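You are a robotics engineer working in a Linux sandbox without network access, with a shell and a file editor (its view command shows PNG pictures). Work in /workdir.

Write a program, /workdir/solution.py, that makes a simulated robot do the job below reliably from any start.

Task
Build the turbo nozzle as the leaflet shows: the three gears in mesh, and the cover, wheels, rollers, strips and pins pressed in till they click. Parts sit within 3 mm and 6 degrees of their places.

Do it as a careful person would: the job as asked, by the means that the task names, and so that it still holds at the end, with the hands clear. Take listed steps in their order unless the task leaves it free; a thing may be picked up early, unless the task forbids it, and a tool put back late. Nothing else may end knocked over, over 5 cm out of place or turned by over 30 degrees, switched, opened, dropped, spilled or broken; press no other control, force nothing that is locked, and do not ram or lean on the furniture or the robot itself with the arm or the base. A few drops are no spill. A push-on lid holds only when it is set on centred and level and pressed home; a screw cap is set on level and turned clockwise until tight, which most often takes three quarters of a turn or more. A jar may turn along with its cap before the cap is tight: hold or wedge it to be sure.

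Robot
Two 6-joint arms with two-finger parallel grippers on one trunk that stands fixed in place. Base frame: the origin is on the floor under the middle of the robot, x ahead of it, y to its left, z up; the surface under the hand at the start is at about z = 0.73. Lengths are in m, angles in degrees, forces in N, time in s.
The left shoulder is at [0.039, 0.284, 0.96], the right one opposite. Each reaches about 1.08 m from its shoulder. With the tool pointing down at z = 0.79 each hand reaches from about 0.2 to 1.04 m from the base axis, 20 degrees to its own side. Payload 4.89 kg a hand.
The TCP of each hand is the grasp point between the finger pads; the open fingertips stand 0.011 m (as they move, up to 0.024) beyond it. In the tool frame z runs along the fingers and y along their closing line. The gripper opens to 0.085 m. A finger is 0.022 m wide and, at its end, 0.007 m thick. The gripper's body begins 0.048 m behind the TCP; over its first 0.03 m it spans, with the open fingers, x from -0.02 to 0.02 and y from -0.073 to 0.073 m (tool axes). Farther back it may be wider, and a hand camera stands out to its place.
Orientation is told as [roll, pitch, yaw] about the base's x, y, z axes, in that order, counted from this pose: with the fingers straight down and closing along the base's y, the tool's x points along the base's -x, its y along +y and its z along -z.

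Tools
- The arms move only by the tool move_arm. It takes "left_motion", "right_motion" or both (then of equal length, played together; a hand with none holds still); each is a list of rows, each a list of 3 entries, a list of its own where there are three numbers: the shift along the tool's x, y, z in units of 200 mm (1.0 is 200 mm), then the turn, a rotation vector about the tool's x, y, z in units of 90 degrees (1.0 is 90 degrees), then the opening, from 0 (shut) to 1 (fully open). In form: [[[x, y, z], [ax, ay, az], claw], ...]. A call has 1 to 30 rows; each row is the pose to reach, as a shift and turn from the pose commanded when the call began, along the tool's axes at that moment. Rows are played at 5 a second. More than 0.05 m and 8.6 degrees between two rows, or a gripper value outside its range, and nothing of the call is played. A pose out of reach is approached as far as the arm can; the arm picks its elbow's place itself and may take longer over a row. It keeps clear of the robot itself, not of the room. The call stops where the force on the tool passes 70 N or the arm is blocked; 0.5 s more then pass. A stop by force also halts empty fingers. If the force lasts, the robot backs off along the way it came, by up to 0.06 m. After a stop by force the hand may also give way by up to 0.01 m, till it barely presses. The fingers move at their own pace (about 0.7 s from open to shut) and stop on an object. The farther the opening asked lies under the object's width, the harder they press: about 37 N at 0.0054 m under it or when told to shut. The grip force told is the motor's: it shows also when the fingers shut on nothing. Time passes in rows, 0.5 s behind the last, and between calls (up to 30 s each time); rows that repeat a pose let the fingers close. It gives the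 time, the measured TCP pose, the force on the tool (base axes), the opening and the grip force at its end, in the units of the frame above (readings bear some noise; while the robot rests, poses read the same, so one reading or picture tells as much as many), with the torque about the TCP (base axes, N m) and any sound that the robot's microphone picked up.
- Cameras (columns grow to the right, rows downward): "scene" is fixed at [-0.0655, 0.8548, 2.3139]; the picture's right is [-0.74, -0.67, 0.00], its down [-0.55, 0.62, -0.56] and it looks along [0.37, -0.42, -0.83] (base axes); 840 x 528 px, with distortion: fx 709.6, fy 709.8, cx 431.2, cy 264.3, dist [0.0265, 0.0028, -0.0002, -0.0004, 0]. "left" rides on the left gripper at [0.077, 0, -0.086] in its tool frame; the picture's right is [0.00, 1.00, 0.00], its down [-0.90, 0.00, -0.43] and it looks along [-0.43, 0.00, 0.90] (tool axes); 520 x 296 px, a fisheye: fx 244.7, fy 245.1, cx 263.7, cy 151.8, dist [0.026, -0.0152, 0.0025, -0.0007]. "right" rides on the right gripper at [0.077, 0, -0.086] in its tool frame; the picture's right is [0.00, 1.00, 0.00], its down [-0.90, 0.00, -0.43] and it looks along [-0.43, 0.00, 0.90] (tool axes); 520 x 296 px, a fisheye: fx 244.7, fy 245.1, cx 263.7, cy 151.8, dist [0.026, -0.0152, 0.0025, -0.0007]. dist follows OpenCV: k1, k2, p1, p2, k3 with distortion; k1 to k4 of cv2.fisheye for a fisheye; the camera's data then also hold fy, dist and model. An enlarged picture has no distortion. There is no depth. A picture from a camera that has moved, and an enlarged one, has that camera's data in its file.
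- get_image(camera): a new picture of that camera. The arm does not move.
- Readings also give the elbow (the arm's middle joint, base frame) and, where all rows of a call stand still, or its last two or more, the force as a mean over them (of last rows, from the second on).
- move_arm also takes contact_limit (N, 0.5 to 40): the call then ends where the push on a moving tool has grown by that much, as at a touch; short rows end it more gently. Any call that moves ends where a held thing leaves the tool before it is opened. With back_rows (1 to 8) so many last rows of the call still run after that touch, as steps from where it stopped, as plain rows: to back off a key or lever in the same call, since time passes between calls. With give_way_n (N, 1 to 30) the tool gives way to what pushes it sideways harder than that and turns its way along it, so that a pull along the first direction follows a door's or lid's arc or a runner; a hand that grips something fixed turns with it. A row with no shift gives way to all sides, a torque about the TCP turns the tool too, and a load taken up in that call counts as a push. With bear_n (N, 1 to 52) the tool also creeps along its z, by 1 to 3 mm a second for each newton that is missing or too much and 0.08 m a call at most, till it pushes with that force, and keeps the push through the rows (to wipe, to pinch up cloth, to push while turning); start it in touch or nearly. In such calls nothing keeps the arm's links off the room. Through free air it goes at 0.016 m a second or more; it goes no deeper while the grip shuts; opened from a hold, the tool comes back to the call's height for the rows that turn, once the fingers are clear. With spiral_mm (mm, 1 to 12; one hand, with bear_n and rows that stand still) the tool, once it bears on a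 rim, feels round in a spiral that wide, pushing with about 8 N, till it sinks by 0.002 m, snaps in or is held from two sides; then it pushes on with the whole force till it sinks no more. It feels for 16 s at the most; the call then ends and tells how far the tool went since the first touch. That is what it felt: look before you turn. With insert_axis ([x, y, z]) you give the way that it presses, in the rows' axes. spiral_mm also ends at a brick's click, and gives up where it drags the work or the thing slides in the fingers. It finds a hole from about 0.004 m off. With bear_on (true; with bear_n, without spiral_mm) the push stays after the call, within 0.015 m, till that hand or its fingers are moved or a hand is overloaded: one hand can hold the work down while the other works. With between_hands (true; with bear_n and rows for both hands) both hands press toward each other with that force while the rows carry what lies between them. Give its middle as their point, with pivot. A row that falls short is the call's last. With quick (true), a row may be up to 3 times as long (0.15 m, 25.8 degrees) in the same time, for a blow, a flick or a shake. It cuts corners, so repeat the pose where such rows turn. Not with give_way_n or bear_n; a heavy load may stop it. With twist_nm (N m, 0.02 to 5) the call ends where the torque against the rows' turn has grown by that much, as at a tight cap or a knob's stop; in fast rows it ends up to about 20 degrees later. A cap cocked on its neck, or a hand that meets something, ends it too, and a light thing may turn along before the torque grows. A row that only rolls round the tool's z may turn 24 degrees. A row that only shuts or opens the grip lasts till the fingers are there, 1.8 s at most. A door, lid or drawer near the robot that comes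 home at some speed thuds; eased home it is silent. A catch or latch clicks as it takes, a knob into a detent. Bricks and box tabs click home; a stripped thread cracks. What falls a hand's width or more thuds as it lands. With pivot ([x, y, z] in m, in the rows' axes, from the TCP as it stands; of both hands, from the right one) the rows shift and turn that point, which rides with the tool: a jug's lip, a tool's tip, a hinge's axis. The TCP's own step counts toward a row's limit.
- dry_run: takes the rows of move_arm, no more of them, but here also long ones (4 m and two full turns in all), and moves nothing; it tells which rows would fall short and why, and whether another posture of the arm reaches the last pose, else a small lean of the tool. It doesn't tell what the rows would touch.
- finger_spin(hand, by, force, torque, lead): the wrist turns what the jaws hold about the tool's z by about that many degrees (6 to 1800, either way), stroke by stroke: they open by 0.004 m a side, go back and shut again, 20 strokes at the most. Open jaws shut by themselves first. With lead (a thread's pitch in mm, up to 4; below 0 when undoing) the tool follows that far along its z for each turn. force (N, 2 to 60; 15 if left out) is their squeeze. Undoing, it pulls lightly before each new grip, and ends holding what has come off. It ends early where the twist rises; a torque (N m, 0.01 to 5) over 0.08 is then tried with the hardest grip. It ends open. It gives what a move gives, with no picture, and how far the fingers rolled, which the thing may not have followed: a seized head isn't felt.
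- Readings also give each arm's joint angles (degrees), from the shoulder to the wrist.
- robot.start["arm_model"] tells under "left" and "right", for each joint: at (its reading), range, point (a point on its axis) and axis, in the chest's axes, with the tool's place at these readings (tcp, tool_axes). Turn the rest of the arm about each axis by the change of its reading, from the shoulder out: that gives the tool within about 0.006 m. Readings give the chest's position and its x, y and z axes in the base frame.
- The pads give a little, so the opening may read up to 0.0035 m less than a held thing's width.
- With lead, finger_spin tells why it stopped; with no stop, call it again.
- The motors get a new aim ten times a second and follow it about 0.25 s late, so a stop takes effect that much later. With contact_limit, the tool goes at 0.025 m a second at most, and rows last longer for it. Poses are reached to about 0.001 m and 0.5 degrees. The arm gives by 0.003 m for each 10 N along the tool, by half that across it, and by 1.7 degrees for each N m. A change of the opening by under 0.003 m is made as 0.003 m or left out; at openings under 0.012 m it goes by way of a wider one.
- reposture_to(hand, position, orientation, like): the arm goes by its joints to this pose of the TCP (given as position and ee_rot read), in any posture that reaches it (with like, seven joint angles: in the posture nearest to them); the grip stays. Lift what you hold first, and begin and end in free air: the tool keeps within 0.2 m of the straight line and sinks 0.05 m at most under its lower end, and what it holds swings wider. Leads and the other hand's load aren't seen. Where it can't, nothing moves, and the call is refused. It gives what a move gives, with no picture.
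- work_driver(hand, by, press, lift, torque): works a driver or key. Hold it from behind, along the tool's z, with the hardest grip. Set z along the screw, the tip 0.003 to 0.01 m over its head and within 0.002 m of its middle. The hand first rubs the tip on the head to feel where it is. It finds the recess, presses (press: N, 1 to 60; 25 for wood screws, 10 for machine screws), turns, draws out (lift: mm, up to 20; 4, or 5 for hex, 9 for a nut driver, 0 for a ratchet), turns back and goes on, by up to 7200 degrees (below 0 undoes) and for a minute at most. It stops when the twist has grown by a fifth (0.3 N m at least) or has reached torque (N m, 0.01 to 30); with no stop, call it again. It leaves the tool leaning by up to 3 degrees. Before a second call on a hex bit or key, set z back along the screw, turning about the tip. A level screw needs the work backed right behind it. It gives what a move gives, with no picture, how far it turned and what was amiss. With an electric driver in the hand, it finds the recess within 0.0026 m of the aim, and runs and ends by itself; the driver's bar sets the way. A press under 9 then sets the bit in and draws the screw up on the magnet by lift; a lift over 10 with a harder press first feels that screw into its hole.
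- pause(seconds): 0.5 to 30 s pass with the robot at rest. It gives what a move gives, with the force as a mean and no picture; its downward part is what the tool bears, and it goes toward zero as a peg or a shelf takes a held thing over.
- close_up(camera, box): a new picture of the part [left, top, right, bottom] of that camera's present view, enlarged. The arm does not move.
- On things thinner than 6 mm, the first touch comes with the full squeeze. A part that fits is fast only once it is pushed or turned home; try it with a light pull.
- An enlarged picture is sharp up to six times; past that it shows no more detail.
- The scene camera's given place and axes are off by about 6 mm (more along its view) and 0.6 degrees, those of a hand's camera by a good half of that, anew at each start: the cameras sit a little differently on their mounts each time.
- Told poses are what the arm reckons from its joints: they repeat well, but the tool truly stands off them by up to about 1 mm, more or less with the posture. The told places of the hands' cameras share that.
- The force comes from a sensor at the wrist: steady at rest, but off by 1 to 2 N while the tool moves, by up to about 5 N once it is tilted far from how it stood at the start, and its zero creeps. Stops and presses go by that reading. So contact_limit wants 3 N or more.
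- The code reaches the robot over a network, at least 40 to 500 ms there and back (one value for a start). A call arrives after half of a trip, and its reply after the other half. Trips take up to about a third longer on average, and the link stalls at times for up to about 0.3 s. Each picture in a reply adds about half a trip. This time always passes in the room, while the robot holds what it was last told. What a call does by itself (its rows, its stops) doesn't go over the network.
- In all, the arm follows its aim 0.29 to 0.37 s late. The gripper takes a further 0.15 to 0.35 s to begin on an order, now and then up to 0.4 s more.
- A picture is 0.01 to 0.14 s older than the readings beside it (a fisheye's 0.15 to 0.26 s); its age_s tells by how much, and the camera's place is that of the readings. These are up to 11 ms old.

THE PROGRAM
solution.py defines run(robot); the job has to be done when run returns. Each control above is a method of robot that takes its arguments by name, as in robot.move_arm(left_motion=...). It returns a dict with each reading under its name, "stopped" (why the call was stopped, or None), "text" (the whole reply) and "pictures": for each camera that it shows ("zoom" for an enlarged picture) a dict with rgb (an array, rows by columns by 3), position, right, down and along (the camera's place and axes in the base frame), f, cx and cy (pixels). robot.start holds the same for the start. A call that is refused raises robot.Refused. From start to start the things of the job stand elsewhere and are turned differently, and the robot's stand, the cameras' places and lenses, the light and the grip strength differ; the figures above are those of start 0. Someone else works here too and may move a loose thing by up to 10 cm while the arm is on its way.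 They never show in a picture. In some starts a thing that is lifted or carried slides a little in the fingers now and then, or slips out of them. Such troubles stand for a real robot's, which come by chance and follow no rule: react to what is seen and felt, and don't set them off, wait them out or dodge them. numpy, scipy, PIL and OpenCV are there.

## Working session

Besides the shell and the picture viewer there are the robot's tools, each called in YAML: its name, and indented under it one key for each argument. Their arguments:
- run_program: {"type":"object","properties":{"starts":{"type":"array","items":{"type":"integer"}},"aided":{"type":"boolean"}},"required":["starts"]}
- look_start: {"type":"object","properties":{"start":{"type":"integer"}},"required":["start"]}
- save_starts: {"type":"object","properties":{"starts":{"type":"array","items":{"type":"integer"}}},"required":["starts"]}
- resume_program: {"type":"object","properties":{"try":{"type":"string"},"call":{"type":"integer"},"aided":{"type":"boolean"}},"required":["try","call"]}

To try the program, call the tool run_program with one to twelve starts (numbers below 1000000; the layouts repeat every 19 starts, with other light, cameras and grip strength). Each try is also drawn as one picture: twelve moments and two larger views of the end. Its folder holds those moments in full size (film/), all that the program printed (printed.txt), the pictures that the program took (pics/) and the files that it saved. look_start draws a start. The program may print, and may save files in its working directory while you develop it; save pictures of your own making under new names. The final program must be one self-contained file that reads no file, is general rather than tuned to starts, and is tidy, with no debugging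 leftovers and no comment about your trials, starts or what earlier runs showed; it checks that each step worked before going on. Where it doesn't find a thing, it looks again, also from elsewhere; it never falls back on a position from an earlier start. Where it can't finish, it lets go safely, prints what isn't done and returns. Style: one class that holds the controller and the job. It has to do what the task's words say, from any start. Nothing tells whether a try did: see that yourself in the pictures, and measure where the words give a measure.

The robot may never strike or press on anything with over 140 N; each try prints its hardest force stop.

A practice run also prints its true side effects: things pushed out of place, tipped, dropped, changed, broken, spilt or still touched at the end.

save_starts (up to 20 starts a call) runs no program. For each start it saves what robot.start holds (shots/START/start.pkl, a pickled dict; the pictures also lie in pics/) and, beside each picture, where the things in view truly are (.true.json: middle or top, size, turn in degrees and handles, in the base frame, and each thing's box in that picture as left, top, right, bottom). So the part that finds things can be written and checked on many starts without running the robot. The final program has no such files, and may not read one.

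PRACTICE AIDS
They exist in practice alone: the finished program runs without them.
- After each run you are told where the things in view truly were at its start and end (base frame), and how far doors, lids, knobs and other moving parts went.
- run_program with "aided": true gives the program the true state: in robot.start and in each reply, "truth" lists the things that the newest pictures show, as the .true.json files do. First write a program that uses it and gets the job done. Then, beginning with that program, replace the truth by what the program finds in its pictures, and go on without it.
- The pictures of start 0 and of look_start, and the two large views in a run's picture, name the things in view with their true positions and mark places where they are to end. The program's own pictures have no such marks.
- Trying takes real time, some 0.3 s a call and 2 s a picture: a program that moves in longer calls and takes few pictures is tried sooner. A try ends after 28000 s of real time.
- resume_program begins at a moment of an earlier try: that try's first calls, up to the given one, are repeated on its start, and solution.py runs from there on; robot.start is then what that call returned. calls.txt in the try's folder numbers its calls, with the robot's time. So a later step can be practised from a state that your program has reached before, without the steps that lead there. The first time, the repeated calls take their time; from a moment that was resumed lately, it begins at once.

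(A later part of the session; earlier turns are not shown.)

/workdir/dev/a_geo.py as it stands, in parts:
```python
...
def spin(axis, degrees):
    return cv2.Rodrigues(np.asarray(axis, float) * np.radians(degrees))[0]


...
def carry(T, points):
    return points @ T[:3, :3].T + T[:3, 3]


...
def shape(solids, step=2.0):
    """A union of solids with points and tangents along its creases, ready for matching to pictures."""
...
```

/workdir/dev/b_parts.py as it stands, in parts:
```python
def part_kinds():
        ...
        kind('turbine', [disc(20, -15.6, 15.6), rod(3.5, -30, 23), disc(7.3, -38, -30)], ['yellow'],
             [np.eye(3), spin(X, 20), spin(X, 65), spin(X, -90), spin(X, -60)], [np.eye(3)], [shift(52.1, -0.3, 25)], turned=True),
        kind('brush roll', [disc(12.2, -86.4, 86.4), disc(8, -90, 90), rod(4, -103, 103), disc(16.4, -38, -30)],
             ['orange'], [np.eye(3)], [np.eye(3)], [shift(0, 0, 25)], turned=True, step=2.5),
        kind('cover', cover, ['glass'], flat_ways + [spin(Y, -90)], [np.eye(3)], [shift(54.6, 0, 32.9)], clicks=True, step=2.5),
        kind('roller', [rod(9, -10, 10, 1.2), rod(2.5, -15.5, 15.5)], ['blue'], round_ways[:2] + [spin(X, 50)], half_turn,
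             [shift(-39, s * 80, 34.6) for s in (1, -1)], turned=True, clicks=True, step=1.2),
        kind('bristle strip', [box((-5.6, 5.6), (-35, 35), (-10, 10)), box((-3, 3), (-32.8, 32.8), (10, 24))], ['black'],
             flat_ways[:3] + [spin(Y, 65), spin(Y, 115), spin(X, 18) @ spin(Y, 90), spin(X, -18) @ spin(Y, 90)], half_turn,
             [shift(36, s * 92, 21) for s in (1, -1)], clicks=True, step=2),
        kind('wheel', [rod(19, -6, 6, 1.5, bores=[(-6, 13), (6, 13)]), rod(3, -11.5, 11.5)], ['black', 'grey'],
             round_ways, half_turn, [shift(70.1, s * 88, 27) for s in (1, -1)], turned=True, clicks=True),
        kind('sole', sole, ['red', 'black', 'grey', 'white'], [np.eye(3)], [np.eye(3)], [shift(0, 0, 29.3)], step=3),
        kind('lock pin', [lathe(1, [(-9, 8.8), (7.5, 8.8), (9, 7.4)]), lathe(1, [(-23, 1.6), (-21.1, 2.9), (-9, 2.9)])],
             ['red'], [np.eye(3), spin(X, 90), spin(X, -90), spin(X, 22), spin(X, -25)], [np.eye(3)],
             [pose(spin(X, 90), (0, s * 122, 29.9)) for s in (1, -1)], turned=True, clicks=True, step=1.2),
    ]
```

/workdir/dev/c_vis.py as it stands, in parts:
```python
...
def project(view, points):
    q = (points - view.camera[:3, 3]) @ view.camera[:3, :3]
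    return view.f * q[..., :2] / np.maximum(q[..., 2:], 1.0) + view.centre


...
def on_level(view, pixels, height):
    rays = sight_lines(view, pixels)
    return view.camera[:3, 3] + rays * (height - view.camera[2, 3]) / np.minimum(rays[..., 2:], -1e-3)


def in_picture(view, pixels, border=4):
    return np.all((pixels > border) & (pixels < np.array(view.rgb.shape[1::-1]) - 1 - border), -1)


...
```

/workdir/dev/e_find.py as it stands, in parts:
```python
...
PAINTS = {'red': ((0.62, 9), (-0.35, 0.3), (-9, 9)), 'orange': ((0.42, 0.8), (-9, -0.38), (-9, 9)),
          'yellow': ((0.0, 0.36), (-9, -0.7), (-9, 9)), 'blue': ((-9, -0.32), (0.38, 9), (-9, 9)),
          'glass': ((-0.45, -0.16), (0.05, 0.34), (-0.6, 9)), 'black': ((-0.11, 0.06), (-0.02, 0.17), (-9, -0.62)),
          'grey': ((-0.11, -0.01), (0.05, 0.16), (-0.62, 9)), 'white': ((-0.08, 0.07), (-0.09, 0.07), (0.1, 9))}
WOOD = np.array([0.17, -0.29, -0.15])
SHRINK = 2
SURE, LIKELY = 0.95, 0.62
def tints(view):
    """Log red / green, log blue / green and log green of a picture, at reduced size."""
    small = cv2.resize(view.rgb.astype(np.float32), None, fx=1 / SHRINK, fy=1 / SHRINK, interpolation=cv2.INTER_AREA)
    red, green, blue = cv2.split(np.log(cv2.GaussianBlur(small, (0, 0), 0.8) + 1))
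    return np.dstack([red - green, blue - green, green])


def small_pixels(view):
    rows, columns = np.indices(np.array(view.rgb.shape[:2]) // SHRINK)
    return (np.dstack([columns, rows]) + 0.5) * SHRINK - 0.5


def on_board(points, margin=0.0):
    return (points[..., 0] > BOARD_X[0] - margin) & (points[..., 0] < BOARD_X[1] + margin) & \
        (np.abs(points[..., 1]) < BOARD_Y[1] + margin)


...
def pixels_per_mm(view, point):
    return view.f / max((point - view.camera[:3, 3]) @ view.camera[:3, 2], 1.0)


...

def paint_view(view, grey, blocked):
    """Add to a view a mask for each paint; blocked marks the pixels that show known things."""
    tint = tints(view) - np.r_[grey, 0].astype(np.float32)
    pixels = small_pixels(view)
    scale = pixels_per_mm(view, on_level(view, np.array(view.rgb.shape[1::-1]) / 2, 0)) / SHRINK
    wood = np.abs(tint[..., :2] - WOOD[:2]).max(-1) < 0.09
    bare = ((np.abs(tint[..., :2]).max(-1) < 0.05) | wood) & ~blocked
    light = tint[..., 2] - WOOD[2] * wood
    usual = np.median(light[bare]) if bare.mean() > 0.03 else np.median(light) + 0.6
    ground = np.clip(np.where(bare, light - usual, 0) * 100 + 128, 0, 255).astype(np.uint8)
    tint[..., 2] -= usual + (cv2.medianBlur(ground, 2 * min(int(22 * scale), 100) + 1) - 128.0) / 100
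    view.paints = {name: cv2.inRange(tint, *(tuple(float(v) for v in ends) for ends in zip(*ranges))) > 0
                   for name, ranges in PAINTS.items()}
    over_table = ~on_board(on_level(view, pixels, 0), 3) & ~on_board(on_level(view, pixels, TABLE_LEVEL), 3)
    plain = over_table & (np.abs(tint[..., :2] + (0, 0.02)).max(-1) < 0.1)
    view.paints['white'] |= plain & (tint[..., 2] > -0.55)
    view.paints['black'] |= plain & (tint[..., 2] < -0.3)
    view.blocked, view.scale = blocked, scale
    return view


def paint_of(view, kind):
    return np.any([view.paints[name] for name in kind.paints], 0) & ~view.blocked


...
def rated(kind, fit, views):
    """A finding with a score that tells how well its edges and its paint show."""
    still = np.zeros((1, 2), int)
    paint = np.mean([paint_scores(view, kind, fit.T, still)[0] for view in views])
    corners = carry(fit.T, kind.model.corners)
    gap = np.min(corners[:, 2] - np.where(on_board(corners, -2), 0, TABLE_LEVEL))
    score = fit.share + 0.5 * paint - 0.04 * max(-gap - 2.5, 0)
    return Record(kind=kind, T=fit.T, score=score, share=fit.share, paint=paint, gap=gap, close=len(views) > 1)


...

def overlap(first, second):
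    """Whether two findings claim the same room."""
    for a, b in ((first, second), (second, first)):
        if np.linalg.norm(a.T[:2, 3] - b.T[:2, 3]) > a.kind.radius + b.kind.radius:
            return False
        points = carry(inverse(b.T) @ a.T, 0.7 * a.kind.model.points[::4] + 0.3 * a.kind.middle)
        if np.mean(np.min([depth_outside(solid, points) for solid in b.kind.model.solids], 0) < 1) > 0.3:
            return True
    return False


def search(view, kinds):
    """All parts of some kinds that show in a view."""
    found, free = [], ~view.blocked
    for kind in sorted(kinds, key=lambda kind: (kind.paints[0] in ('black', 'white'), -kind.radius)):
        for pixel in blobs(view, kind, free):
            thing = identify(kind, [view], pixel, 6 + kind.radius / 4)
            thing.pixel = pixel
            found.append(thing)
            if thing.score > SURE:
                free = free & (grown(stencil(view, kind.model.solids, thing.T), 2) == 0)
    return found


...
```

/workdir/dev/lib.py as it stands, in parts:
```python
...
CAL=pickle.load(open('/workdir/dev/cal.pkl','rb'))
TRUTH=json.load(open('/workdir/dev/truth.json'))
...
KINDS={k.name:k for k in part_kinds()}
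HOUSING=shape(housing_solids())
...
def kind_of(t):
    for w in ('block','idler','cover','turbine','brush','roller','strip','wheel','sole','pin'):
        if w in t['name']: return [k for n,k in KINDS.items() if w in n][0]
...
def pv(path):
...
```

```bash
cd /workdir; export OMP_NUM_THREADS=1 OPENBLAS_NUM_THREADS=1; cat > dev/t15.py <<'EOF'
exec(open('/workdir/dev/lib.py').read())
dirs=[d for d in sorted(glob.glob('/workdir/runs/01[0-2]_start*')) if (os.path.basename(d),'r') in CAL]
seen=set(); D=[]
for d in dirs[::-1]:
    st=int(d.split('start')[1])
    if st not in seen: seen.add(st); D.append(d)
res={}
for d in D[int(sys.argv[1])::2]:
    t0=time.time(); F=[]
    for p in sorted(glob.glob(d+'/?_s??.png')):
        v=pv(p); v.screens=[(HOUSING,np.eye(4),0)]
        for th in search(v,KINDS.values()):
            F.append((th.kind.name,th.T,th.score,th.share,th.paint,th.gap,p,v.H,project(v,carry(th.T,th.kind.middle))))
    res[v.start]=F; print(v.start,len(F),'%.1f'%(time.time()-t0))
pickle.dump(res,open(f'dev/sv_{sys.argv[1]}.pkl','wb'))
EOF
cat > dev/t16.py <<'EOF'
exec(open('/workdir/dev/lib.py').read())
res={**pickle.load(open('dev/sv_0.pkl','rb')),**pickle.load(open('dev/sv_1.pkl','rb'))}
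good={n:[] for n in KINDS}; bad={n:[] for n in KINDS}
for st,F in sorted(res.items()):
    things=[Record(kind=KINDS[f[0]],T=f[1],score=f[2],share=f[3],paint=f[4],p=f[6],H=f[7],px=f[8]) for f in F]
    keep=[]
    for th in sorted(things,key=lambda t:-t.score):
        if not any(overlap(th,o) for o in keep): keep.append(th)
    tr=[(k,t) for k,t in enumerate(TRUTH[str(st)]) if 'housing' not in t['name'] and 'leaflet' not in t['name']]
    used=set()
    for k,t in tr:
        kind=kind_of(t); c=1000*np.array(t['centre'])
        C=[(np.linalg.norm(carry(th.H@th.T,kind.middle)-c),i) for i,th in enumerate(keep) if th.kind is kind]
        e,i=min(C) if C else (99,-1)
        if e<15:
            used.add(i); good[kind.name].append((keep[i].score,e))
            if e>7 or keep[i].score<0.7: print('weak',st,k,kind.name,'e %.1f score %.2f'%(e,keep[i].score),t['tilt'])
        else: print('MISSED',st,k,kind.name,round(e),t['tilt'])
    for i,th in enumerate(keep):
        if i not in used:
            bad[th.kind.name].append(th.score)
            if th.score>0.58: print('false',st,th.kind.name,'%.2f %.2f %.2f'%(th.score,th.share,th.paint),th.T[:3,3],th.p[-9:],th.px)
for n in KINDS: print(n,'good',np.percentile([g[0] for g in good[n]],[0,10,50]),'err',np.percentile([g[1] for g in good[n]],[50,90,100]),'bad',len(bad[n]),np.sort(bad[n])[-3:])
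EOF
time (python3 dev/t15.py 0 & python3 dev/t15.py 1; wait) | tr '\n' ';'; python3 dev/t16.py
```

```text
7 82 27.8;2 87 26.2;16 71 24.5;14 77 26.8;12 83 25.1;0 86 27.6;6 75 20.3;3 64 19.7;1 67 18.5;9 78 26.8;4 96 29.6;18 92 28.2;15 65 23.1;13 84 26.0;11 75 24.2;8 82 22.6;5 79 21.6;10 79 19.6;weak 0 12 bristle strip e 11.8 score 1.16 90
false 0 cover 1.24 0.80 0.89 [-79.68 222.68  16.39] l_s11.png [ 10.77 276.52]
false 0 sole 1.16 0.91 0.51 [ 178.38 -235.33   12.4 ] r_s01.png [118.03 266.81]
false 0 bearing block 0.87 0.64 0.47 [ 167.92 -392.94   13.05] r_s10.png [271.54 252.94]
false 0 bearing block 0.85 0.72 0.27 [ -58.44 -392.2    12.98] r_s11.png [273.12 307.33]
false 0 bristle strip 0.74 0.56 0.34 [  64.71 -293.82   35.04] r_s11.png [411.38 468.21]
false 0 bristle strip 0.73 0.70 0.05 [-80.96 303.31  23.03] l_s00.png [511.68 275.86]
false 0 bristle strip 0.70 0.54 0.33 [  66.23 -265.34   35.23] r_s00.png [ 78.31 469.48]
false 0 bristle strip 0.67 0.48 0.40 [187.15 -16.89  35.16] l_s01.png [ 36.3  279.94]
false 0 bristle strip 0.67 0.66 0.02 [100.54 -47.19   9.28] l_s01.png [-15.54 134.17]
false 0 wheel 0.65 0.49 0.32 [99.58 34.83 19.03] l_s01.png [110.28 143.9 ]
false 0 idler gear 0.64 0.37 0.55 [210.9  -10.43  12.41] r_s01.png [419.71 310.19]
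false 0 idler gear 0.61 0.46 0.29 [-71.15 140.66  12.4 ] l_s00.png [272.33 289.69]
false 0 bearing block 0.60 0.49 0.22 [  21.32 -245.35   13.05] r_s11.png [461.22 410.47]
weak 1 2 brush roll e 7.4 score 0.93 0
false 1 sole 1.15 0.87 0.57 [ 179.36 -235.01   12.84] r_s10.png [482.41 267.18]
false 1 cover 1.07 0.66 0.82 [-88.78 227.04  15.85] l_s00.png [397.92 265.33]
false 1 bearing block 0.84 0.63 0.43 [-68.96 358.18  12.98] l_s11.png [207.63 293.03]
false 1 idler gear 0.79 0.65 0.28 [107.06 181.73  12.41] l_s00.png [326.77 515.79]
false 1 bristle strip 0.79 0.45 0.68 [  20.83 -423.73   23.02] r_s10.png [205.08  10.66]
false 1 bearing block 0.72 0.62 0.22 [ -62.02 -392.13   17.  ] r_s11.png [267.77 305.18]
false 1 bristle strip 0.69 0.50 0.38 [ 108.23 -287.5    35.03] r_s01.png [ 10.08 176.22]
false 1 bearing block 0.69 0.54 0.29 [ 160.78 -392.72   12.97] r_s10.png [265.76 242.11]
false 1 bearing block 0.67 0.59 0.16 [ -68.16 -213.88   17.  ] r_s00.png [142.33 294.09]
false 1 bristle strip 0.66 0.62 0.07 [86.54 16.35 16.08] l_s00.png [120.74 499.31]
false 1 idler gear 0.60 0.32 0.57 [212.52  15.37  12.41] r_s01.png [449.35 311.87]
false 1 bristle strip 0.58 0.41 0.36 [ 107.   -311.66    9.99] r_s11.png [368.16 517.73]
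weak 2 12 bristle strip e 10.5 score 1.15 90
false 2 cover 1.15 0.75 0.89 [-37.54 212.05  15.81] l_s00.png [363.9  336.84]
false 2 bearing block 0.85 0.58 0.55 [-66.27 232.25  13.  ] l_s00.png [391.95 297.61]
false 2 bearing block 0.82 0.67 0.29 [ -70.26 -382.23   13.  ] r_s11.png [289.33 298.1 ]
false 2 bearing block 0.77 0.61 0.34 [ -69.18 -224.54   13.  ] r_s00.png [139.18 299.92]
false 2 bearing block 0.75 0.54 0.43 [-69.13 -24.79  12.98] r_s00.png [408.72 299.52]
false 2 bearing block 0.71 0.56 0.29 [-71.96  33.96  16.96] r_s00.png [490.35 295.47]
false 2 sole 0.70 0.53 0.35 [ 178.76 -305.23   12.4 ] r_s01.png [ 25.23 275.02]
false 2 bearing block 0.68 0.55 0.26 [ 24.08 199.73  16.98] l_s01.png [372.86   3.69]
false 2 bristle strip 0.68 0.62 0.13 [101.63  20.32  16.11] l_s01.png [ 86.18 135.75]
false 2 bristle strip 0.68 0.47 0.42 [ 169.27 -115.34   35.  ] r_s01.png [278.57 269.32]
false 2 bristle strip 0.65 0.46 0.38 [  61.78 -194.33   35.11] r_s00.png [173.11 474.55]
false 2 bristle strip 0.64 0.59 0.10 [101.87 -47.23  16.18] l_s01.png [-18.02 135.84]
false 2 lock pin 0.62 0.50 0.24 [ 157.71 -268.11   11.1 ] r_s01.png [ 80.29 244.52]
false 2 bearing block 0.62 0.47 0.29 [-68.93 133.39  12.98] l_s00.png [259.17 293.63]
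false 2 bearing block 0.59 0.51 0.17 [ 133.  -393.7   13. ] r_s10.png [276.09 209.13]
weak 3 9 lock pin e 9.5 score 1.14 90
false 3 cover 1.35 0.91 0.89 [-58.35 328.57  15.81] l_s11.png [161.4  306.89]
false 3 bristle strip 1.20 0.75 0.90 [ -65.01 -221.37   16.17] r_s00.png [137.57 289.6 ]
false 3 sole 1.19 0.91 0.56 [ 169.99 -310.22   13.09] r_s01.png [  3.38 255.24]
false 3 bristle strip 0.83 0.71 0.24 [ 171.65 -388.27   35.05] r_s10.png [287.55 263.  ]
false 3 bearing block 0.75 0.58 0.33 [ 112.14 -393.44   13.  ] r_s10.png [268.89 164.19]
false 3 bristle strip 0.67 0.49 0.37 [  41.07 -315.69   34.82] r_s11.png [366.33 451.63]
false 3 wheel 0.66 0.53 0.25 [105.72  37.1   12.82] l_s00.png [144.83 515.52]
false 3 bristle strip 0.61 0.39 0.44 [  50.39 -333.24   35.03] r_s10.png [377.55  62.31]
false 3 wheel 0.60 0.38 0.43 [ 196.14 -400.05   19.09] r_s10.png [259.79 293.55]
weak 4 12 bristle strip e 7.7 score 1.19 90
false 4 cover 1.27 0.82 0.89 [  7.26 272.13  15.73] l_s11.png [ 98.76 390.97]
false 4 bristle strip 1.23 0.77 0.93 [ -13.89 -209.04   16.15] r_s11.png [503.98 358.15]
false 4 cover 0.93 0.80 0.25 [  6.36 306.2   16.36] l_s10.png [104.13 -41.42]
false 4 idler gear 0.81 0.62 0.38 [107.52 182.16  12.39] l_s00.png [331.72 513.07]
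false 4 bearing block 0.78 0.59 0.37 [ 169.33 -390.87   13.  ] r_s10.png [267.84 252.74]
false 4 bearing block 0.77 0.64 0.27 [  91.07 -391.22   16.99] r_s11.png [266.96 496.5 ]
false 4 bearing block 0.77 0.66 0.21 [ -61.3  -390.51   12.99] r_s11.png [268.82 302.65]
false 4 bearing block 0.73 0.60 0.26 [ 199.93 -159.82   16.98] r_s01.png [215.42 295.34]
false 4 bearing block 0.73 0.65 0.16 [191.46 305.94  12.99] l_s01.png [508.55 279.5 ]
false 4 lock pin 0.72 0.54 0.35 [ 162.42 -269.55   11.5 ] r_s01.png [ 70.58 238.61]
false 4 bearing block 0.67 0.57 0.21 [-68.49 -19.69  13.  ] r_s00.png [405.26 294.29]
false 4 bearing block 0.65 0.47 0.37 [ 208.77 -106.99   13.01] r_s01.png [286.69 306.22]
false 4 lock pin 0.64 0.58 0.11 [ 211.16 -270.26   11.62] r_s01.png [ 68.77 297.07]
false 4 bristle strip 0.63 0.48 0.29 [  34.52 -393.94   34.92] r_s11.png [273.03 435.06]
false 4 bristle strip 0.62 0.38 0.47 [ 169.4  -114.58   35.  ] r_s01.png [268.35 261.27]
false 4 wheel 0.59 0.49 0.19 [ 183.03 -117.74   19.01] r_s01.png [273.09 273.5 ]
false 5 cover 1.07 0.73 0.68 [-106.5   224.     16.34] l_s11.png [  9.22 229.49]
false 5 bearing block 1.00 0.75 0.50 [ -58.45 -392.92   13.  ] r_s11.png [269.63 311.22]
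false 5 idler gear 0.72 0.55 0.35 [-66.35 387.52   9.77] l_s11.png [240.25 288.83]
false 5 bearing block 0.72 0.57 0.29 [  40.8  -396.46   13.01] r_s11.png [264.55 439.89]
false 5 bearing block 0.72 0.58 0.28 [133.61  38.27  13.03] r_s01.png [504.29 207.  ]
false 5 idler gear 0.67 0.43 0.48 [ 160.84 -284.3    12.38] r_s10.png [423.54 246.97]
false 5 lock pin 0.65 0.57 0.16 [ 210.32 -237.74   11.62] r_s10.png [477.32 305.13]
false 5 bearing block 0.64 0.42 0.44 [ 197.73 -291.22   17.07] r_s10.png [408.98 299.95]
false 5 bearing block 0.64 0.54 0.20 [ -68.86 -208.73   16.96] r_s11.png [519.81 297.63]
false 5 lock pin 0.62 0.54 0.16 [ 157.87 -262.06   11.39] r_s10.png [456.01 232.08]
false 5 wheel 0.61 0.40 0.43 [ 198.29 -325.53   19.07] r_s10.png [362.52 301.35]
false 5 wheel 0.61 0.49 0.23 [96.75 36.65 19.16] l_s01.png [110.88 129.1 ]
false 5 wheel 0.61 0.54 0.14 [ 97.   -41.29  18.96] l_s01.png [-12.04 129.6 ]
false 5 bristle strip 0.59 0.44 0.31 [ -66.81 -333.12   12.84] r_s00.png [ -5.92 304.03]
weak 6 8 bristle strip e 11.0 score 1.18 90
weak 6 12 bristle strip e 11.1 score 1.20 90
false 6 sole 1.21 0.89 0.64 [ 179.89 -235.09   12.06] r_s10.png [485.44 271.69]
false 6 bearing block 0.93 0.78 0.30 [ -57.56 -393.36   12.92] r_s11.png [271.21 312.17]
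false 6 bearing block 0.85 0.55 0.60 [ 158.8  -392.45   16.99] r_s10.png [270.81 243.1 ]
false 6 bearing block 0.74 0.63 0.22 [-69.2  257.87  13.02] l_s00.png [431.05 287.92]
false 6 bearing block 0.71 0.61 0.19 [  24.24 -393.52   13.  ] r_s11.png [270.49 418.9 ]
false 6 bristle strip 0.69 0.62 0.15 [  95.28 -405.44   -2.01] r_s11.png [255.23 501.29]
false 6 idler gear 0.66 0.50 0.33 [ 74.35 221.8   12.36] l_s11.png [ 34.34 474.95]
false 6 bearing block 0.66 0.56 0.20 [  97.3  -393.12   13.01] r_s10.png [270.46 146.38]
false 6 bristle strip 0.66 0.60 0.12 [101.74  20.95  16.11] l_s01.png [ 89.94 132.44]
false 6 bearing block 0.66 0.64 0.02 [  24.12 -243.51    6.47] r_s10.png [514.03  13.92]
false 6 idler gear 0.63 0.34 0.58 [211.74 -42.48  12.44] r_s01.png [376.92 315.46]
false 6 bearing block 0.61 0.57 0.09 [  96.9  -294.58   16.99] r_s01.png [ 11.36 147.86]
false 6 bristle strip 0.61 0.40 0.42 [185.86 -41.96  35.01] l_s01.png [  2.9  271.51]
false 6 idler gear 0.59 0.44 0.31 [-71.48 387.79  12.4 ] l_s11.png [241.73 286.52]
false 6 bearing block 0.59 0.52 0.14 [119.69  27.75  13.  ] r_s01.png [491.63 184.37]
false 7 sole 1.15 0.87 0.56 [ 179.34 -235.02   12.33] r_s10.png [493.03 266.18]
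false 7 bearing block 0.90 0.57 0.65 [ 153.69 -392.62   13.01] r_s10.png [272.53 229.65]
false 7 bristle strip 0.85 0.51 0.68 [  37.66 -404.81   35.02] r_s10.png [263.38  17.33]
false 7 bearing block 0.85 0.71 0.27 [ -68.57 -381.96   13.  ] r_s11.png [284.73 291.72]
false 7 bearing block 0.84 0.74 0.20 [115.97 190.45   6.36] l_s00.png [342.9  521.57]
false 7 bearing block 0.81 0.63 0.36 [  95.41 -393.21   13.01] r_s10.png [271.89 135.67]
false 7 bearing block 0.76 0.61 0.30 [  67.33 -392.58   13.  ] r_s11.png [270.   470.33]
false 7 bristle strip 0.75 0.70 0.10 [  33.03 -292.97   10.  ] r_s01.png [-14.13  15.2 ]
false 7 bearing block 0.68 0.68 0.00 [  19.24 -249.96    6.53] r_s10.png [513.83  -9.79]
false 7 bearing block 0.59 0.28 0.62 [  25.68 -232.46   17.01] r_s01.png [86.36  0.05]
weak 8 8 bristle strip e 8.7 score 1.15 90
weak 8 13 lock pin e 9.9 score 1.13 90
false 8 sole 1.12 0.85 0.56 [ 179.78 -235.01   13.25] r_s01.png [110.85 268.01]
false 8 cover 1.04 0.75 0.60 [-53.57 300.43  49.62] l_s00.png [508.94 315.64]
false 8 bearing block 0.91 0.70 0.43 [ -33.16 -392.69   13.  ] r_s11.png [268.81 343.3 ]
false 8 bearing block 0.81 0.67 0.27 [ 129.7  -393.47   12.99] r_s10.png [268.39 193.41]
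false 8 bearing block 0.76 0.63 0.26 [ -68.96 -250.3    13.05] r_s11.png [463.28 294.04]
false 8 bearing block 0.74 0.67 0.15 [198.13 392.09  13.02] l_s10.png [254.45 293.15]
false 8 idler gear 0.72 0.51 0.43 [454.59 303.04  -2.3 ] l_s01.png [434.91 518.25]
false 8 wheel 0.71 0.59 0.24 [105.15  37.42  12.79] l_s00.png [151.21 515.89]
false 8 idler gear 0.70 0.54 0.33 [455.49 289.99  -2.39] l_s01.png [422.05 518.94]
false 8 bearing block 0.70 0.64 0.13 [-69.08 252.5   13.03] l_s00.png [426.22 293.32]
false 8 wheel 0.70 0.63 0.15 [104.82 -33.71  12.9 ] l_s00.png [ 64.3  516.52]
false 8 bearing block 0.64 0.54 0.21 [135.11  29.17  12.98] r_s01.png [489.6 202.7]
false 8 bearing block 0.63 0.58 0.10 [  13.31 -392.72   13.  ] r_s11.png [268.67 404.66]
false 8 bristle strip 0.63 0.45 0.36 [  90.82 -258.89   35.  ] r_s01.png [ 48.2  142.45]
false 8 idler gear 0.59 0.43 0.32 [  32.77 -393.98   12.4 ] r_s10.png [268.78  21.11]
weak 9 9 lock pin e 12.6 score 1.04 90
weak 9 10 wheel e 9.8 score 1.11 98
false 9 cover 1.26 0.82 0.89 [-79.64 220.85  15.46] l_s00.png [381.64 272.03]
false 9 sole 1.13 0.84 0.59 [ 179.44 -235.33   12.97] r_s10.png [488.43 268.95]
false 9 bristle strip 0.99 0.62 0.74 [  -2.57 -208.18   16.11] r_s00.png [158.36 375.54]
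false 9 bearing block 0.93 0.73 0.40 [ -57.94 -392.64   12.99] r_s11.png [271.54 309.17]
false 9 bristle strip 0.88 0.60 0.56 [  32.64 -382.71   34.96] r_s10.png [278.92  17.47]
false 9 bristle strip 0.81 0.77 0.09 [100.89  15.79   9.38] l_s00.png [113.21 500.08]
false 9 bearing block 0.77 0.60 0.34 [  59.53 -392.84   12.98] r_s11.png [271.16 460.25]
false 9 bearing block 0.73 0.54 0.39 [ 160.07 -393.13   13.  ] r_s10.png [270.43 240.63]
false 9 bristle strip 0.70 0.69 0.03 [ -79.62 -230.53   23.05] r_s11.png [506.06 278.53]
false 9 bristle strip 0.68 0.57 0.23 [100.49  34.63  10.02] l_s01.png [109.46 140.23]
false 9 bearing block 0.67 0.56 0.23 [-65.33 393.16  13.  ] l_s11.png [244.65 290.28]
false 9 bearing block 0.67 0.51 0.32 [203.37  -2.31  16.99] r_s01.png [434.45 302.25]
false 9 bearing block 0.66 0.49 0.34 [ 113.21 -393.41   12.99] r_s10.png [270.65 168.23]
weak 10 8 bristle strip e 10.7 score 1.17 90
false 10 cover 1.30 0.85 0.89 [-62.26 331.5   16.25] l_s11.png [161.55 297.6 ]
false 10 sole 1.19 0.91 0.56 [ 179.83 -234.28   12.65] r_s01.png [113.91 265.64]
false 10 bristle strip 1.15 0.81 0.67 [-149.23 -313.79    3.92] r_s00.png [ -3.04 182.54]
false 10 bearing block 0.79 0.67 0.24 [ -58.71 -392.44   13.01] r_s11.png [269.07 302.65]
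false 10 bristle strip 0.77 0.56 0.42 [98.71 39.72 35.05] l_s01.png [120.27 139.93]
false 10 bearing block 0.76 0.61 0.31 [  45.8  -392.51   12.99] r_s11.png [267.45 440.43]
false 10 bearing block 0.72 0.56 0.31 [ 167.73 -392.23   13.  ] r_s10.png [269.39 247.86]
false 10 bearing block 0.68 0.59 0.18 [  74.93 -395.32   13.  ] r_s10.png [266.49  96.69]
false 10 bearing block 0.63 0.50 0.27 [ 107.19 -392.43   17.  ] r_s11.png [266.8  516.55]
false 10 bristle strip 0.60 0.48 0.25 [ -64.86 -174.55   16.21] r_s00.png [197.24 286.17]
false 10 bearing block 0.60 0.39 0.43 [ 206.41 -118.04   17.02] r_s01.png [276.31 304.51]
false 10 idler gear 0.59 0.41 0.37 [ 25.52 262.78  12.41] l_s01.png [479.36   0.06]
false 10 bearing block 0.58 0.46 0.23 [115.23  36.     6.48] r_s01.png [506.43 168.17]
false 10 bristle strip 0.58 0.61 -0.06 [ 93.28 -43.79  34.95] l_s01.png [-17.64 130.46]
weak 11 9 lock pin e 9.6 score 1.20 90
weak 11 12 bristle strip e 10.7 score 1.18 90
weak 11 14 cover e 7.0 score 1.23 7
false 11 cover 1.13 0.73 0.81 [-81.57 298.46  16.26] l_s00.png [492.84 278.41]
false 11 sole 1.13 0.86 0.53 [ 178.69 -235.17   13.36] r_s01.png [112.79 268.88]
false 11 bearing block 0.83 0.70 0.26 [152.83 393.39  12.99] l_s10.png [250.68 230.99]
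false 11 wheel 0.81 0.60 0.42 [100.15  37.09  19.2 ] l_s01.png [115.91 146.  ]
false 11 bearing block 0.79 0.68 0.22 [ -58.48 -392.14   13.  ] r_s11.png [269.52 310.48]
false 11 bearing block 0.77 0.65 0.23 [  78.02 -393.32   12.99] r_s10.png [269.99 110.26]
false 11 bearing block 0.76 0.64 0.24 [196.75 393.22  12.99] l_s10.png [250.97 293.56]
false 11 bearing block 0.71 0.49 0.44 [ 140.21 -392.83   12.98] r_s10.png [270.39 212.33]
false 11 idler gear 0.67 0.41 0.52 [ 156.11 -395.23   12.39] r_s10.png [266.92 235.93]
false 11 wheel 0.64 0.58 0.13 [ 28.59 429.61   7.04] l_s11.png [296.13 422.74]
false 11 idler gear 0.62 0.49 0.27 [177.83 222.27   9.65] l_s10.png [ 14.43 266.15]
false 11 bristle strip 0.62 0.56 0.11 [  18.17 -222.51   35.01] r_s01.png [80.48 -9.79]
false 11 bristle strip 0.58 0.46 0.25 [  -7.05 -231.7    35.03] r_s00.png [128.66 383.57]
weak 12 2 brush roll e 12.8 score 0.82 171
MISSED 12 3 idler gear 102 27
false 12 sole 1.18 0.86 0.63 [ 177.93 -235.34   12.75] r_s01.png [117.04 266.43]
false 12 bristle strip 1.02 0.62 0.80 [ -56.36 -331.99   16.23] r_s11.png [345.64 309.93]
false 12 bearing block 0.96 0.72 0.48 [110.88 365.08  17.11] l_s11.png [223.71 519.23]
false 12 bearing block 0.89 0.58 0.63 [ -69.57 -381.52   13.07] r_s11.png [287.08 295.34]
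false 12 bristle strip 0.77 0.60 0.34 [ -55.02 -227.95   35.03] r_s11.png [514.75 316.18]
false 12 bearing block 0.77 0.60 0.34 [-68.86 351.32  12.98] l_s11.png [201.04 289.21]
false 12 bearing block 0.76 0.56 0.39 [ 156.48 -393.53   13.  ] r_s10.png [270.87 237.03]
false 12 bearing block 0.74 0.60 0.28 [ 52.28 393.06  13.  ] l_s10.png [256.22  59.04]
false 12 bearing block 0.69 0.56 0.26 [ -68.97 -259.49   16.97] r_s00.png [ 85.39 294.36]
false 12 idler gear 0.69 0.44 0.50 [211.42  56.32  12.38] r_s01.png [512.01 313.22]
false 12 bearing block 0.65 0.47 0.36 [ -69.9  -283.74   16.98] r_s11.png [420.57 294.6 ]
false 12 bristle strip 0.64 0.49 0.31 [ 102.8  -215.92   35.01] r_s00.png [141.75 520.64]
false 12 wheel 0.61 0.25 0.73 [ -70.13 -315.41   19.  ] r_s00.png [  8.17 292.93]
false 12 idler gear 0.60 0.51 0.20 [178.32  59.56   9.61] l_s01.png [169.28 262.42]
false 12 cover 0.60 0.46 0.27 [ 25.35 385.12  50.  ] l_s10.png [241.28  -4.26]
false 12 idler gear 0.58 0.44 0.29 [204.99 395.5   12.42] l_s10.png [259.5  299.06]
false 13 cover 1.03 0.83 0.75 [ 21.74 383.94  15.45] l_s10.png [238.01   5.64]
false 13 idler gear 0.88 0.54 0.67 [-86.45 315.7    3.02] l_s00.png [511.04 273.57]
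false 13 bearing block 0.82 0.62 0.38 [-70.08 352.63  13.02] l_s11.png [201.79 296.17]
false 13 bearing block 0.80 0.72 0.16 [  25.86 -394.22   13.  ] r_s10.png [271.1   -1.65]
false 13 bearing block 0.77 0.66 0.21 [  98.9  -392.67   17.  ] r_s11.png [272.54 503.8 ]
false 13 bearing block 0.76 0.67 0.19 [ -61.95 -392.43   13.01] r_s11.png [272.61 294.37]
false 13 bearing block 0.73 0.63 0.20 [-69.88 253.13  13.03] l_s11.png [ 67.27 296.71]
false 13 bristle strip 0.72 0.67 0.11 [99.86 22.68 16.12] l_s01.png [ 98.6  137.57]
false 13 wheel 0.71 0.66 0.11 [ 116.98 -398.49   19.01] r_s11.png [265.25 526.34]
false 13 bearing block 0.66 0.53 0.25 [197.8  393.11  17.01] l_s10.png [255.65 298.64]
false 13 idler gear 0.65 0.45 0.40 [ 157.86 -137.46   12.42] r_s01.png [248.9  228.33]
false 13 bristle strip 0.65 0.43 0.44 [ 168.5  -116.45   35.03] r_s01.png [269.41 251.11]
false 13 idler gear 0.65 0.39 0.52 [ 158.49 -297.26   12.48] r_s01.png [ 21.19 230.44]
false 13 lock pin 0.65 0.53 0.23 [ 156.91 -268.09   11.18] r_s01.png [ 70.94 228.06]
false 13 bristle strip 0.59 0.52 0.14 [  89.22 -173.63    5.56] r_s11.png [542.91 494.19]
MISSED 14 1 bearing block 21 0
weak 14 8 bristle strip e 7.3 score 1.27 78
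false 14 sole 1.19 0.88 0.62 [ 177.99 -235.38   12.38] r_s01.png [114.15 271.78]
false 14 bristle strip 0.91 0.59 0.64 [  32.05 -420.98   22.97] r_s10.png [235.99  23.44]
false 14 bearing block 0.83 0.60 0.45 [ -70.19 -298.09   12.97] r_s11.png [397.58 298.53]
false 14 bearing block 0.79 0.67 0.24 [ -62.37 -392.72   13.02] r_s11.png [270.09 309.95]
false 14 bearing block 0.79 0.59 0.40 [ 168.   -393.1    12.96] r_s10.png [271.56 260.85]
false 14 bearing block 0.76 0.63 0.27 [ 106.19 -393.17   13.01] r_s10.png [272.05 166.7 ]
false 14 bristle strip 0.76 0.56 0.38 [ 148.09 -216.3     9.99] r_s10.png [525.42 231.95]
false 14 bristle strip 0.75 0.55 0.39 [  81.93 -279.03   34.99] r_s01.png [ 11.19 109.34]
false 14 wheel 0.73 0.56 0.35 [100.64  36.34  19.15] l_s01.png [116.53 131.11]
false 14 bearing block 0.73 0.55 0.37 [ 118.98 -278.23   13.01] r_s10.png [441.08 187.33]
false 14 bearing block 0.71 0.57 0.28 [-61.81 369.45  13.05] l_s11.png [218.18 288.71]
false 14 bristle strip 0.66 0.60 0.11 [ 94.6  -41.02  35.  ] l_s01.png [ -5.82 121.51]
false 14 bearing block 0.65 0.62 0.07 [ -82.09 -208.27    6.5 ] r_s11.png [516.61 281.49]
false 14 bristle strip 0.63 0.43 0.40 [ 137.87 -214.58   34.98] r_s01.png [121.   219.51]
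false 14 bristle strip 0.60 0.43 0.35 [  59.64 -295.76   34.94] r_s11.png [391.53 480.65]
false 15 cover 1.26 0.84 0.85 [-56.6  295.03  16.08] l_s00.png [490.65 299.98]
false 15 sole 1.08 0.82 0.52 [ 176.98 -236.31   12.31] r_s10.png [494.05 267.73]
false 15 bearing block 0.94 0.70 0.48 [-69.41 214.49  12.93] l_s11.png [ 13.85 285.12]
false 15 wheel 0.77 0.46 0.61 [ 157.12 -311.25   19.01] r_s01.png [  4.5  236.84]
false 15 bearing block 0.76 0.64 0.24 [110.88 183.95  17.  ] l_s00.png [334.25 513.86]
false 15 bristle strip 0.72 0.49 0.45 [97.94 38.46 35.03] l_s01.png [131.21 134.71]
false 15 bearing block 0.69 0.54 0.28 [ 151.24 -393.76   12.99] r_s10.png [275.85 230.67]
false 15 bristle strip 0.66 0.62 0.08 [ 99.93 -21.64  16.11] r_s01.png [434.46 136.64]
false 15 bearing block 0.63 0.58 0.11 [-64.78 393.71  13.  ] l_s11.png [255.93 290.88]
false 15 bearing block 0.59 0.56 0.06 [  19.27 -229.08    6.51] r_s01.png [103.22  -4.16]
MISSED 16 2 brush roll 32 118
false 16 sole 1.18 0.89 0.57 [ 178.29 -234.97   12.74] r_s01.png [116.58 265.39]
false 16 cover 1.06 0.78 0.56 [-36.63 205.35  16.15] l_s11.png [ -7.59 334.56]
false 16 bearing block 1.03 0.76 0.53 [ -69.94 -382.64   13.04] r_s11.png [283.52 289.8 ]
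false 16 brush roll 0.97 0.61 0.72 [367.76 275.01   4.52] l_s01.png [421.01 479.67]
false 16 bearing block 0.85 0.63 0.44 [-69.86 215.02  12.99] l_s00.png [372.69 287.48]
false 16 bearing block 0.82 0.69 0.28 [-68.94 385.61  13.  ] l_s11.png [235.65 289.89]
false 16 bearing block 0.74 0.56 0.36 [ 159.97 -393.11   12.99] r_s10.png [269.63 239.6 ]
false 16 bearing block 0.72 0.53 0.40 [ -69.22 -150.49   12.97] r_s00.png [233.63 291.52]
false 16 bearing block 0.72 0.63 0.17 [-69.13 130.97  13.02] l_s00.png [258.32 289.05]
false 16 bristle strip 0.69 0.59 0.22 [  89.78 -293.64   35.04] r_s01.png [ -8.76 114.76]
false 16 bristle strip 0.68 0.65 0.06 [100.74 -47.83   9.3 ] l_s01.png [-16.86 132.55]
false 16 bristle strip 0.63 0.50 0.27 [  93.72 -312.09   35.01] r_s10.png [412.24 135.67]
false 16 idler gear 0.63 0.46 0.33 [ -72.26 -310.67   12.43] r_s00.png [ 16.07 289.27]
false 16 wheel 0.61 0.37 0.47 [ 197.16 -325.96   19.04] r_s10.png [362.23 293.59]
false 16 bearing block 0.61 0.39 0.44 [ 204.68 -107.88   16.96] r_s01.png [293.37 303.12]
false 16 wheel 0.59 0.48 0.23 [ -80.37 -220.07   18.98] r_s11.png [511.43 274.96]
weak 18 4 turbine e 13.5 score 1.04 19
weak 18 8 bristle strip e 11.2 score 1.14 90
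weak 18 10 wheel e 11.2 score 1.07 60
weak 18 12 bristle strip e 12.7 score 1.10 90
false 18 sole 1.22 0.88 0.67 [ 179.3  -235.99   12.6 ] r_s01.png [109.58 254.47]
false 18 cover 0.96 0.67 0.57 [-105.94  296.54   50.  ] l_s00.png [519.13 228.4 ]
false 18 idler gear 0.85 0.70 0.30 [458.44 283.41  -2.34] l_s01.png [413.89 519.44]
false 18 bearing block 0.83 0.67 0.34 [ -57.35 -392.66   13.  ] r_s11.png [267.64 297.44]
false 18 bearing block 0.76 0.58 0.35 [  32.31 -392.68   12.99] r_s10.png [270.1    5.87]
false 18 idler gear 0.74 0.61 0.25 [ 17.71 222.87   9.67] l_s11.png [ 36.17 401.87]
false 18 bearing block 0.73 0.60 0.26 [ -68.16 -164.23   13.  ] r_s00.png [208.88 284.12]
false 18 bearing block 0.71 0.56 0.29 [ -68.65 -270.43   13.02] r_s11.png [434.82 281.54]
false 18 bearing block 0.70 0.64 0.12 [197.51 393.13  13.02] l_s10.png [258.28 287.63]
false 18 bearing block 0.68 0.55 0.25 [ 148.54 -393.79   13.  ] r_s10.png [265.96 211.71]
false 18 wheel 0.67 0.52 0.30 [99.86 36.16 19.06] l_s01.png [118.2  148.54]
false 18 bristle strip 0.67 0.42 0.49 [  73.84 -397.62   35.  ] r_s10.png [257.61  98.1 ]
false 18 bearing block 0.65 0.53 0.23 [-64.27 394.19  16.99] l_s11.png [256.6  292.77]
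false 18 bearing block 0.64 0.57 0.14 [ 101.35 -393.79   13.01] r_s10.png [266.8  135.41]
false 18 bearing block 0.62 0.47 0.29 [460.19 312.46  -5.53] l_s01.png [441.03 518.5 ]
false 18 bearing block 0.60 0.46 0.28 [-98.1  280.56   1.04] l_s00.png [468.54 246.2 ]
false 18 bristle strip 0.60 0.44 0.32 [  84.64 -164.06   35.02] r_s01.png [192.26 110.45]
false 18 wheel 0.59 0.37 0.45 [ 197.26 -326.18   19.05] r_s10.png [358.6  284.71]
bearing block good [0.94 1.03 1.19] err [1.6  2.32 6.37] bad 151 [0.96 1.   1.03]
idler gear good [0.78 0.93 1.09] err [1.23 1.95 3.21] bad 73 [0.81 0.85 0.88]
turbine good [0.96 0.98 1.11] err [ 2.21  3.89 13.52] bad 0 []
brush roll good [0.82 0.93 1.04] err [ 2.26  6.2  12.78] bad 2 [0.48 0.97]
cover good [1.05 1.07 1.22] err [2.7  5.57 7.  ] bad 17 [1.27 1.3  1.35]
roller good [0.86 0.95 1.  ] err [1.91 4.89 6.1 ] bad 0 []
bristle strip good [0.93 1.09 1.18] err [ 2.92 11.03 12.68] bad 75 [1.15 1.2  1.23]
wheel good [1.01 1.06 1.17] err [ 1.81  4.8  11.16] bad 32 [0.73 0.77 0.81]
sole good [1.09 1.12 1.18] err [1.54 2.06 2.22] bad 38 [1.19 1.21 1.22]
lock pin good [1.04 1.09 1.16] err [ 1.64  6.04 12.62] bad 6 [0.65 0.65 0.72]
real	3m42.243s
user	7m14.784s
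sys	0m1.660s
```

```bash
cd /workdir; export OMP_NUM_THREADS=1 OPENBLAS_NUM_THREADS=1; python3 - <<'EOF'
s=open('dev/e_find.py').read()
a=s.index('def paint_view'); b=s.index('def paint_of')
s=s[:a]+'''def backdrop(light, bare, size):
    """The brightness of a bare surface around each pixel, leaving out what stands out from it."""
    small = [cv2.resize(a.astype(np.float32), None, fx=0.25, fy=0.25, interpolation=cv2.INTER_NEAREST) for a in (light, bare)]
    level = usual = np.median(light[bare]) if bare.mean() > 0.01 else np.percentile(light, 80)
    for spread in (0.3, 0.12, 0.08):
        weight = small[1] / (1 + ((small[0] - level) / spread) ** 4)
        total, count = (cv2.GaussianBlur(a, (0, 0), size / 4) for a in (weight * small[0], weight))
        level = (total + 0.003 * usual) / (count + 0.003)
    return cv2.resize(level, light.shape[::-1])


def paint_view(view, grey, blocked):
    """Add to a view a mask for each paint; blocked marks the pixels that show known things."""
    tint = tints(view) - np.r_[grey, 0].astype(np.float32)
    pixels = small_pixels(view)
    scale = pixels_per_mm(view, on_level(view, np.array(view.rgb.shape[1::-1]) / 2, 0)) / SHRINK
    over_board = on_board(on_level(view, pixels, 0), 1.5)
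    over_table = ~over_board & ~on_board(on_level(view, pixels, TABLE_LEVEL), 1.5)
    board = (np.abs(tint[..., :2]).max(-1) < 0.06) & over_board & ~blocked
    wood = (np.abs(tint[..., :2] - WOOD[:2]).max(-1) < 0.1) & over_table & ~blocked
    tint[..., 2] -= np.where(over_board, backdrop(tint[..., 2], board, 16 * scale),
                             backdrop(tint[..., 2], wood, 16 * scale) - WOOD[2])
    view.paints = {name: cv2.inRange(tint, *(tuple(float(v) for v in ends) for ends in zip(*ranges))) > 0
                   for name, ranges in PAINTS.items()}
    plain = over_table & (np.abs(tint[..., :2] + (0, 0.02)).max(-1) < 0.1)
    view.paints['white'] = (view.paints['white'] & over_board) | (plain & (tint[..., 2] > -0.55))
    view.paints['black'] |= plain & (tint[..., 2] < -0.3)
    view.blocked, view.scale = blocked, scale
    return view


'''+s[b:]
a=s.index('def overlap'); b=s.index('def search')
s=s[:a]+'''def overlap(first, second):
    """Whether two findings claim the same room, as seen from above."""
    outlines = [cv2.convexHull(carry(thing.T, thing.kind.model.corners)[:, :2].astype(np.float32)) for thing in (first, second)]
    shared = cv2.intersectConvexConvex(*outlines)[0]
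    return shared > 0.45 * min(cv2.contourArea(outline) for outline in outlines)


'''+s[b:]
s=s.replace("            thing.pixel = pixel\n","").replace("            found.append(thing)\n","            if thing.score > LIKELY and thing.paint > 0.25:\n                found.append(thing)\n")
s=s.replace("    score = fit.share + 0.5 * paint - 0.04 * max(-gap - 2.5, 0)\n","    score = fit.share + 0.5 * paint - max(0.45 - paint, 0) - 0.04 * max(-gap - 2.5, 0)\n")
s=s.replace("""    still = np.zeros((1, 2), int)
""","""    still = np.zeros((1, 2), int)
    shown = np.mean([in_picture(view, project(view, carry(fit.T, kind.model.corners))).mean() for view in views])
""").replace("score = fit.share + 0.5","score = fit.share * (0.7 + 0.3 * shown) + 0.5")
open('dev/e_find.py','w').write(s)
s=open('dev/b_parts.py').read()
s=s.replace("flat_ways[:3] + [spin(Y, 65)","[np.eye(3), spin(Y, 90), spin(Y, 65)")
open('dev/b_parts.py','w').write(s)
s=open('dev/t16.py').read()
s=s.replace("if e>7 or keep[i].score<0.7","if e>13 or keep[i].score<0.8").replace("th.score>0.58","th.score>0.8")
open('dev/t16.py','w').write(s)
EOF
time (python3 dev/t15.py 0 & python3 dev/t15.py 1; wait) | tr '\n' ';'; python3 dev/t16.py | tail -40
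```

```text
7 38 20.7;2 39 19.5;16 36 18.5;14 43 22.5;12 32 16.5;0 35 18.4;6 38 18.4;3 35 18.5;1 32 15.4;9 38 19.9;4 36 21.9;18 41 21.9;15 32 20.1;13 46 18.9;11 30 17.4;8 33 19.5;5 43 18.6;10 41 17.6;weak 1 3 idler gear e 1.1 score 0.67 9
false 11 wheel 0.85 0.60 0.49 [100.15  37.09  19.2 ] l_s01.png [115.91 146.  ]
weak 12 2 brush roll e 12.8 score 0.77 171
false 13 idler gear 0.82 0.55 0.60 [-86.4  313.48   8.79] l_s00.png [511.27 273.4 ]
MISSED 14 3 idler gear 99 9
false 14 bearing block 0.98 0.67 0.61 [140.76 415.99   4.97] l_s10.png [286.45 192.88]
MISSED 16 2 brush roll 32 118
false 16 brush roll 0.89 0.61 0.72 [367.76 275.01   4.52] l_s01.png [421.01 479.67]
bearing block good [0.93 0.98 1.17] err [1.58 2.3  3.16] bad 4 [0.68 0.75 0.98]
idler gear good [0.67 0.88 0.97] err [1.23 1.95 3.21] bad 3 [0.63 0.67 0.82]
turbine good [0.96 0.98 1.01] err [1.73 3.11 3.34] bad 0 []
brush roll good [0.77 0.86 0.96] err [ 2.26  6.2  12.78] bad 1 [0.89]
cover good [1.05 1.09 1.26] err [2.03 5.71 7.  ] bad 0 []
roller good [0.86 0.94 1.  ] err [1.83 2.95 5.75] bad 0 []
bristle strip good [0.97 1.07 1.19] err [ 3.6  11.1  12.68] bad 0 []
wheel good [1.01 1.04 1.17] err [1.87 4.8  9.82] bad 6 [0.79 0.79 0.85]
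sole good [1.   1.02 1.07] err [1.69 2.2  2.68] bad 0 []
lock pin good [1.04 1.09 1.16] err [ 1.56  2.41 12.62] bad 0 []
real	2m56.302s
user	5m42.468s
sys	0m0.877s
```

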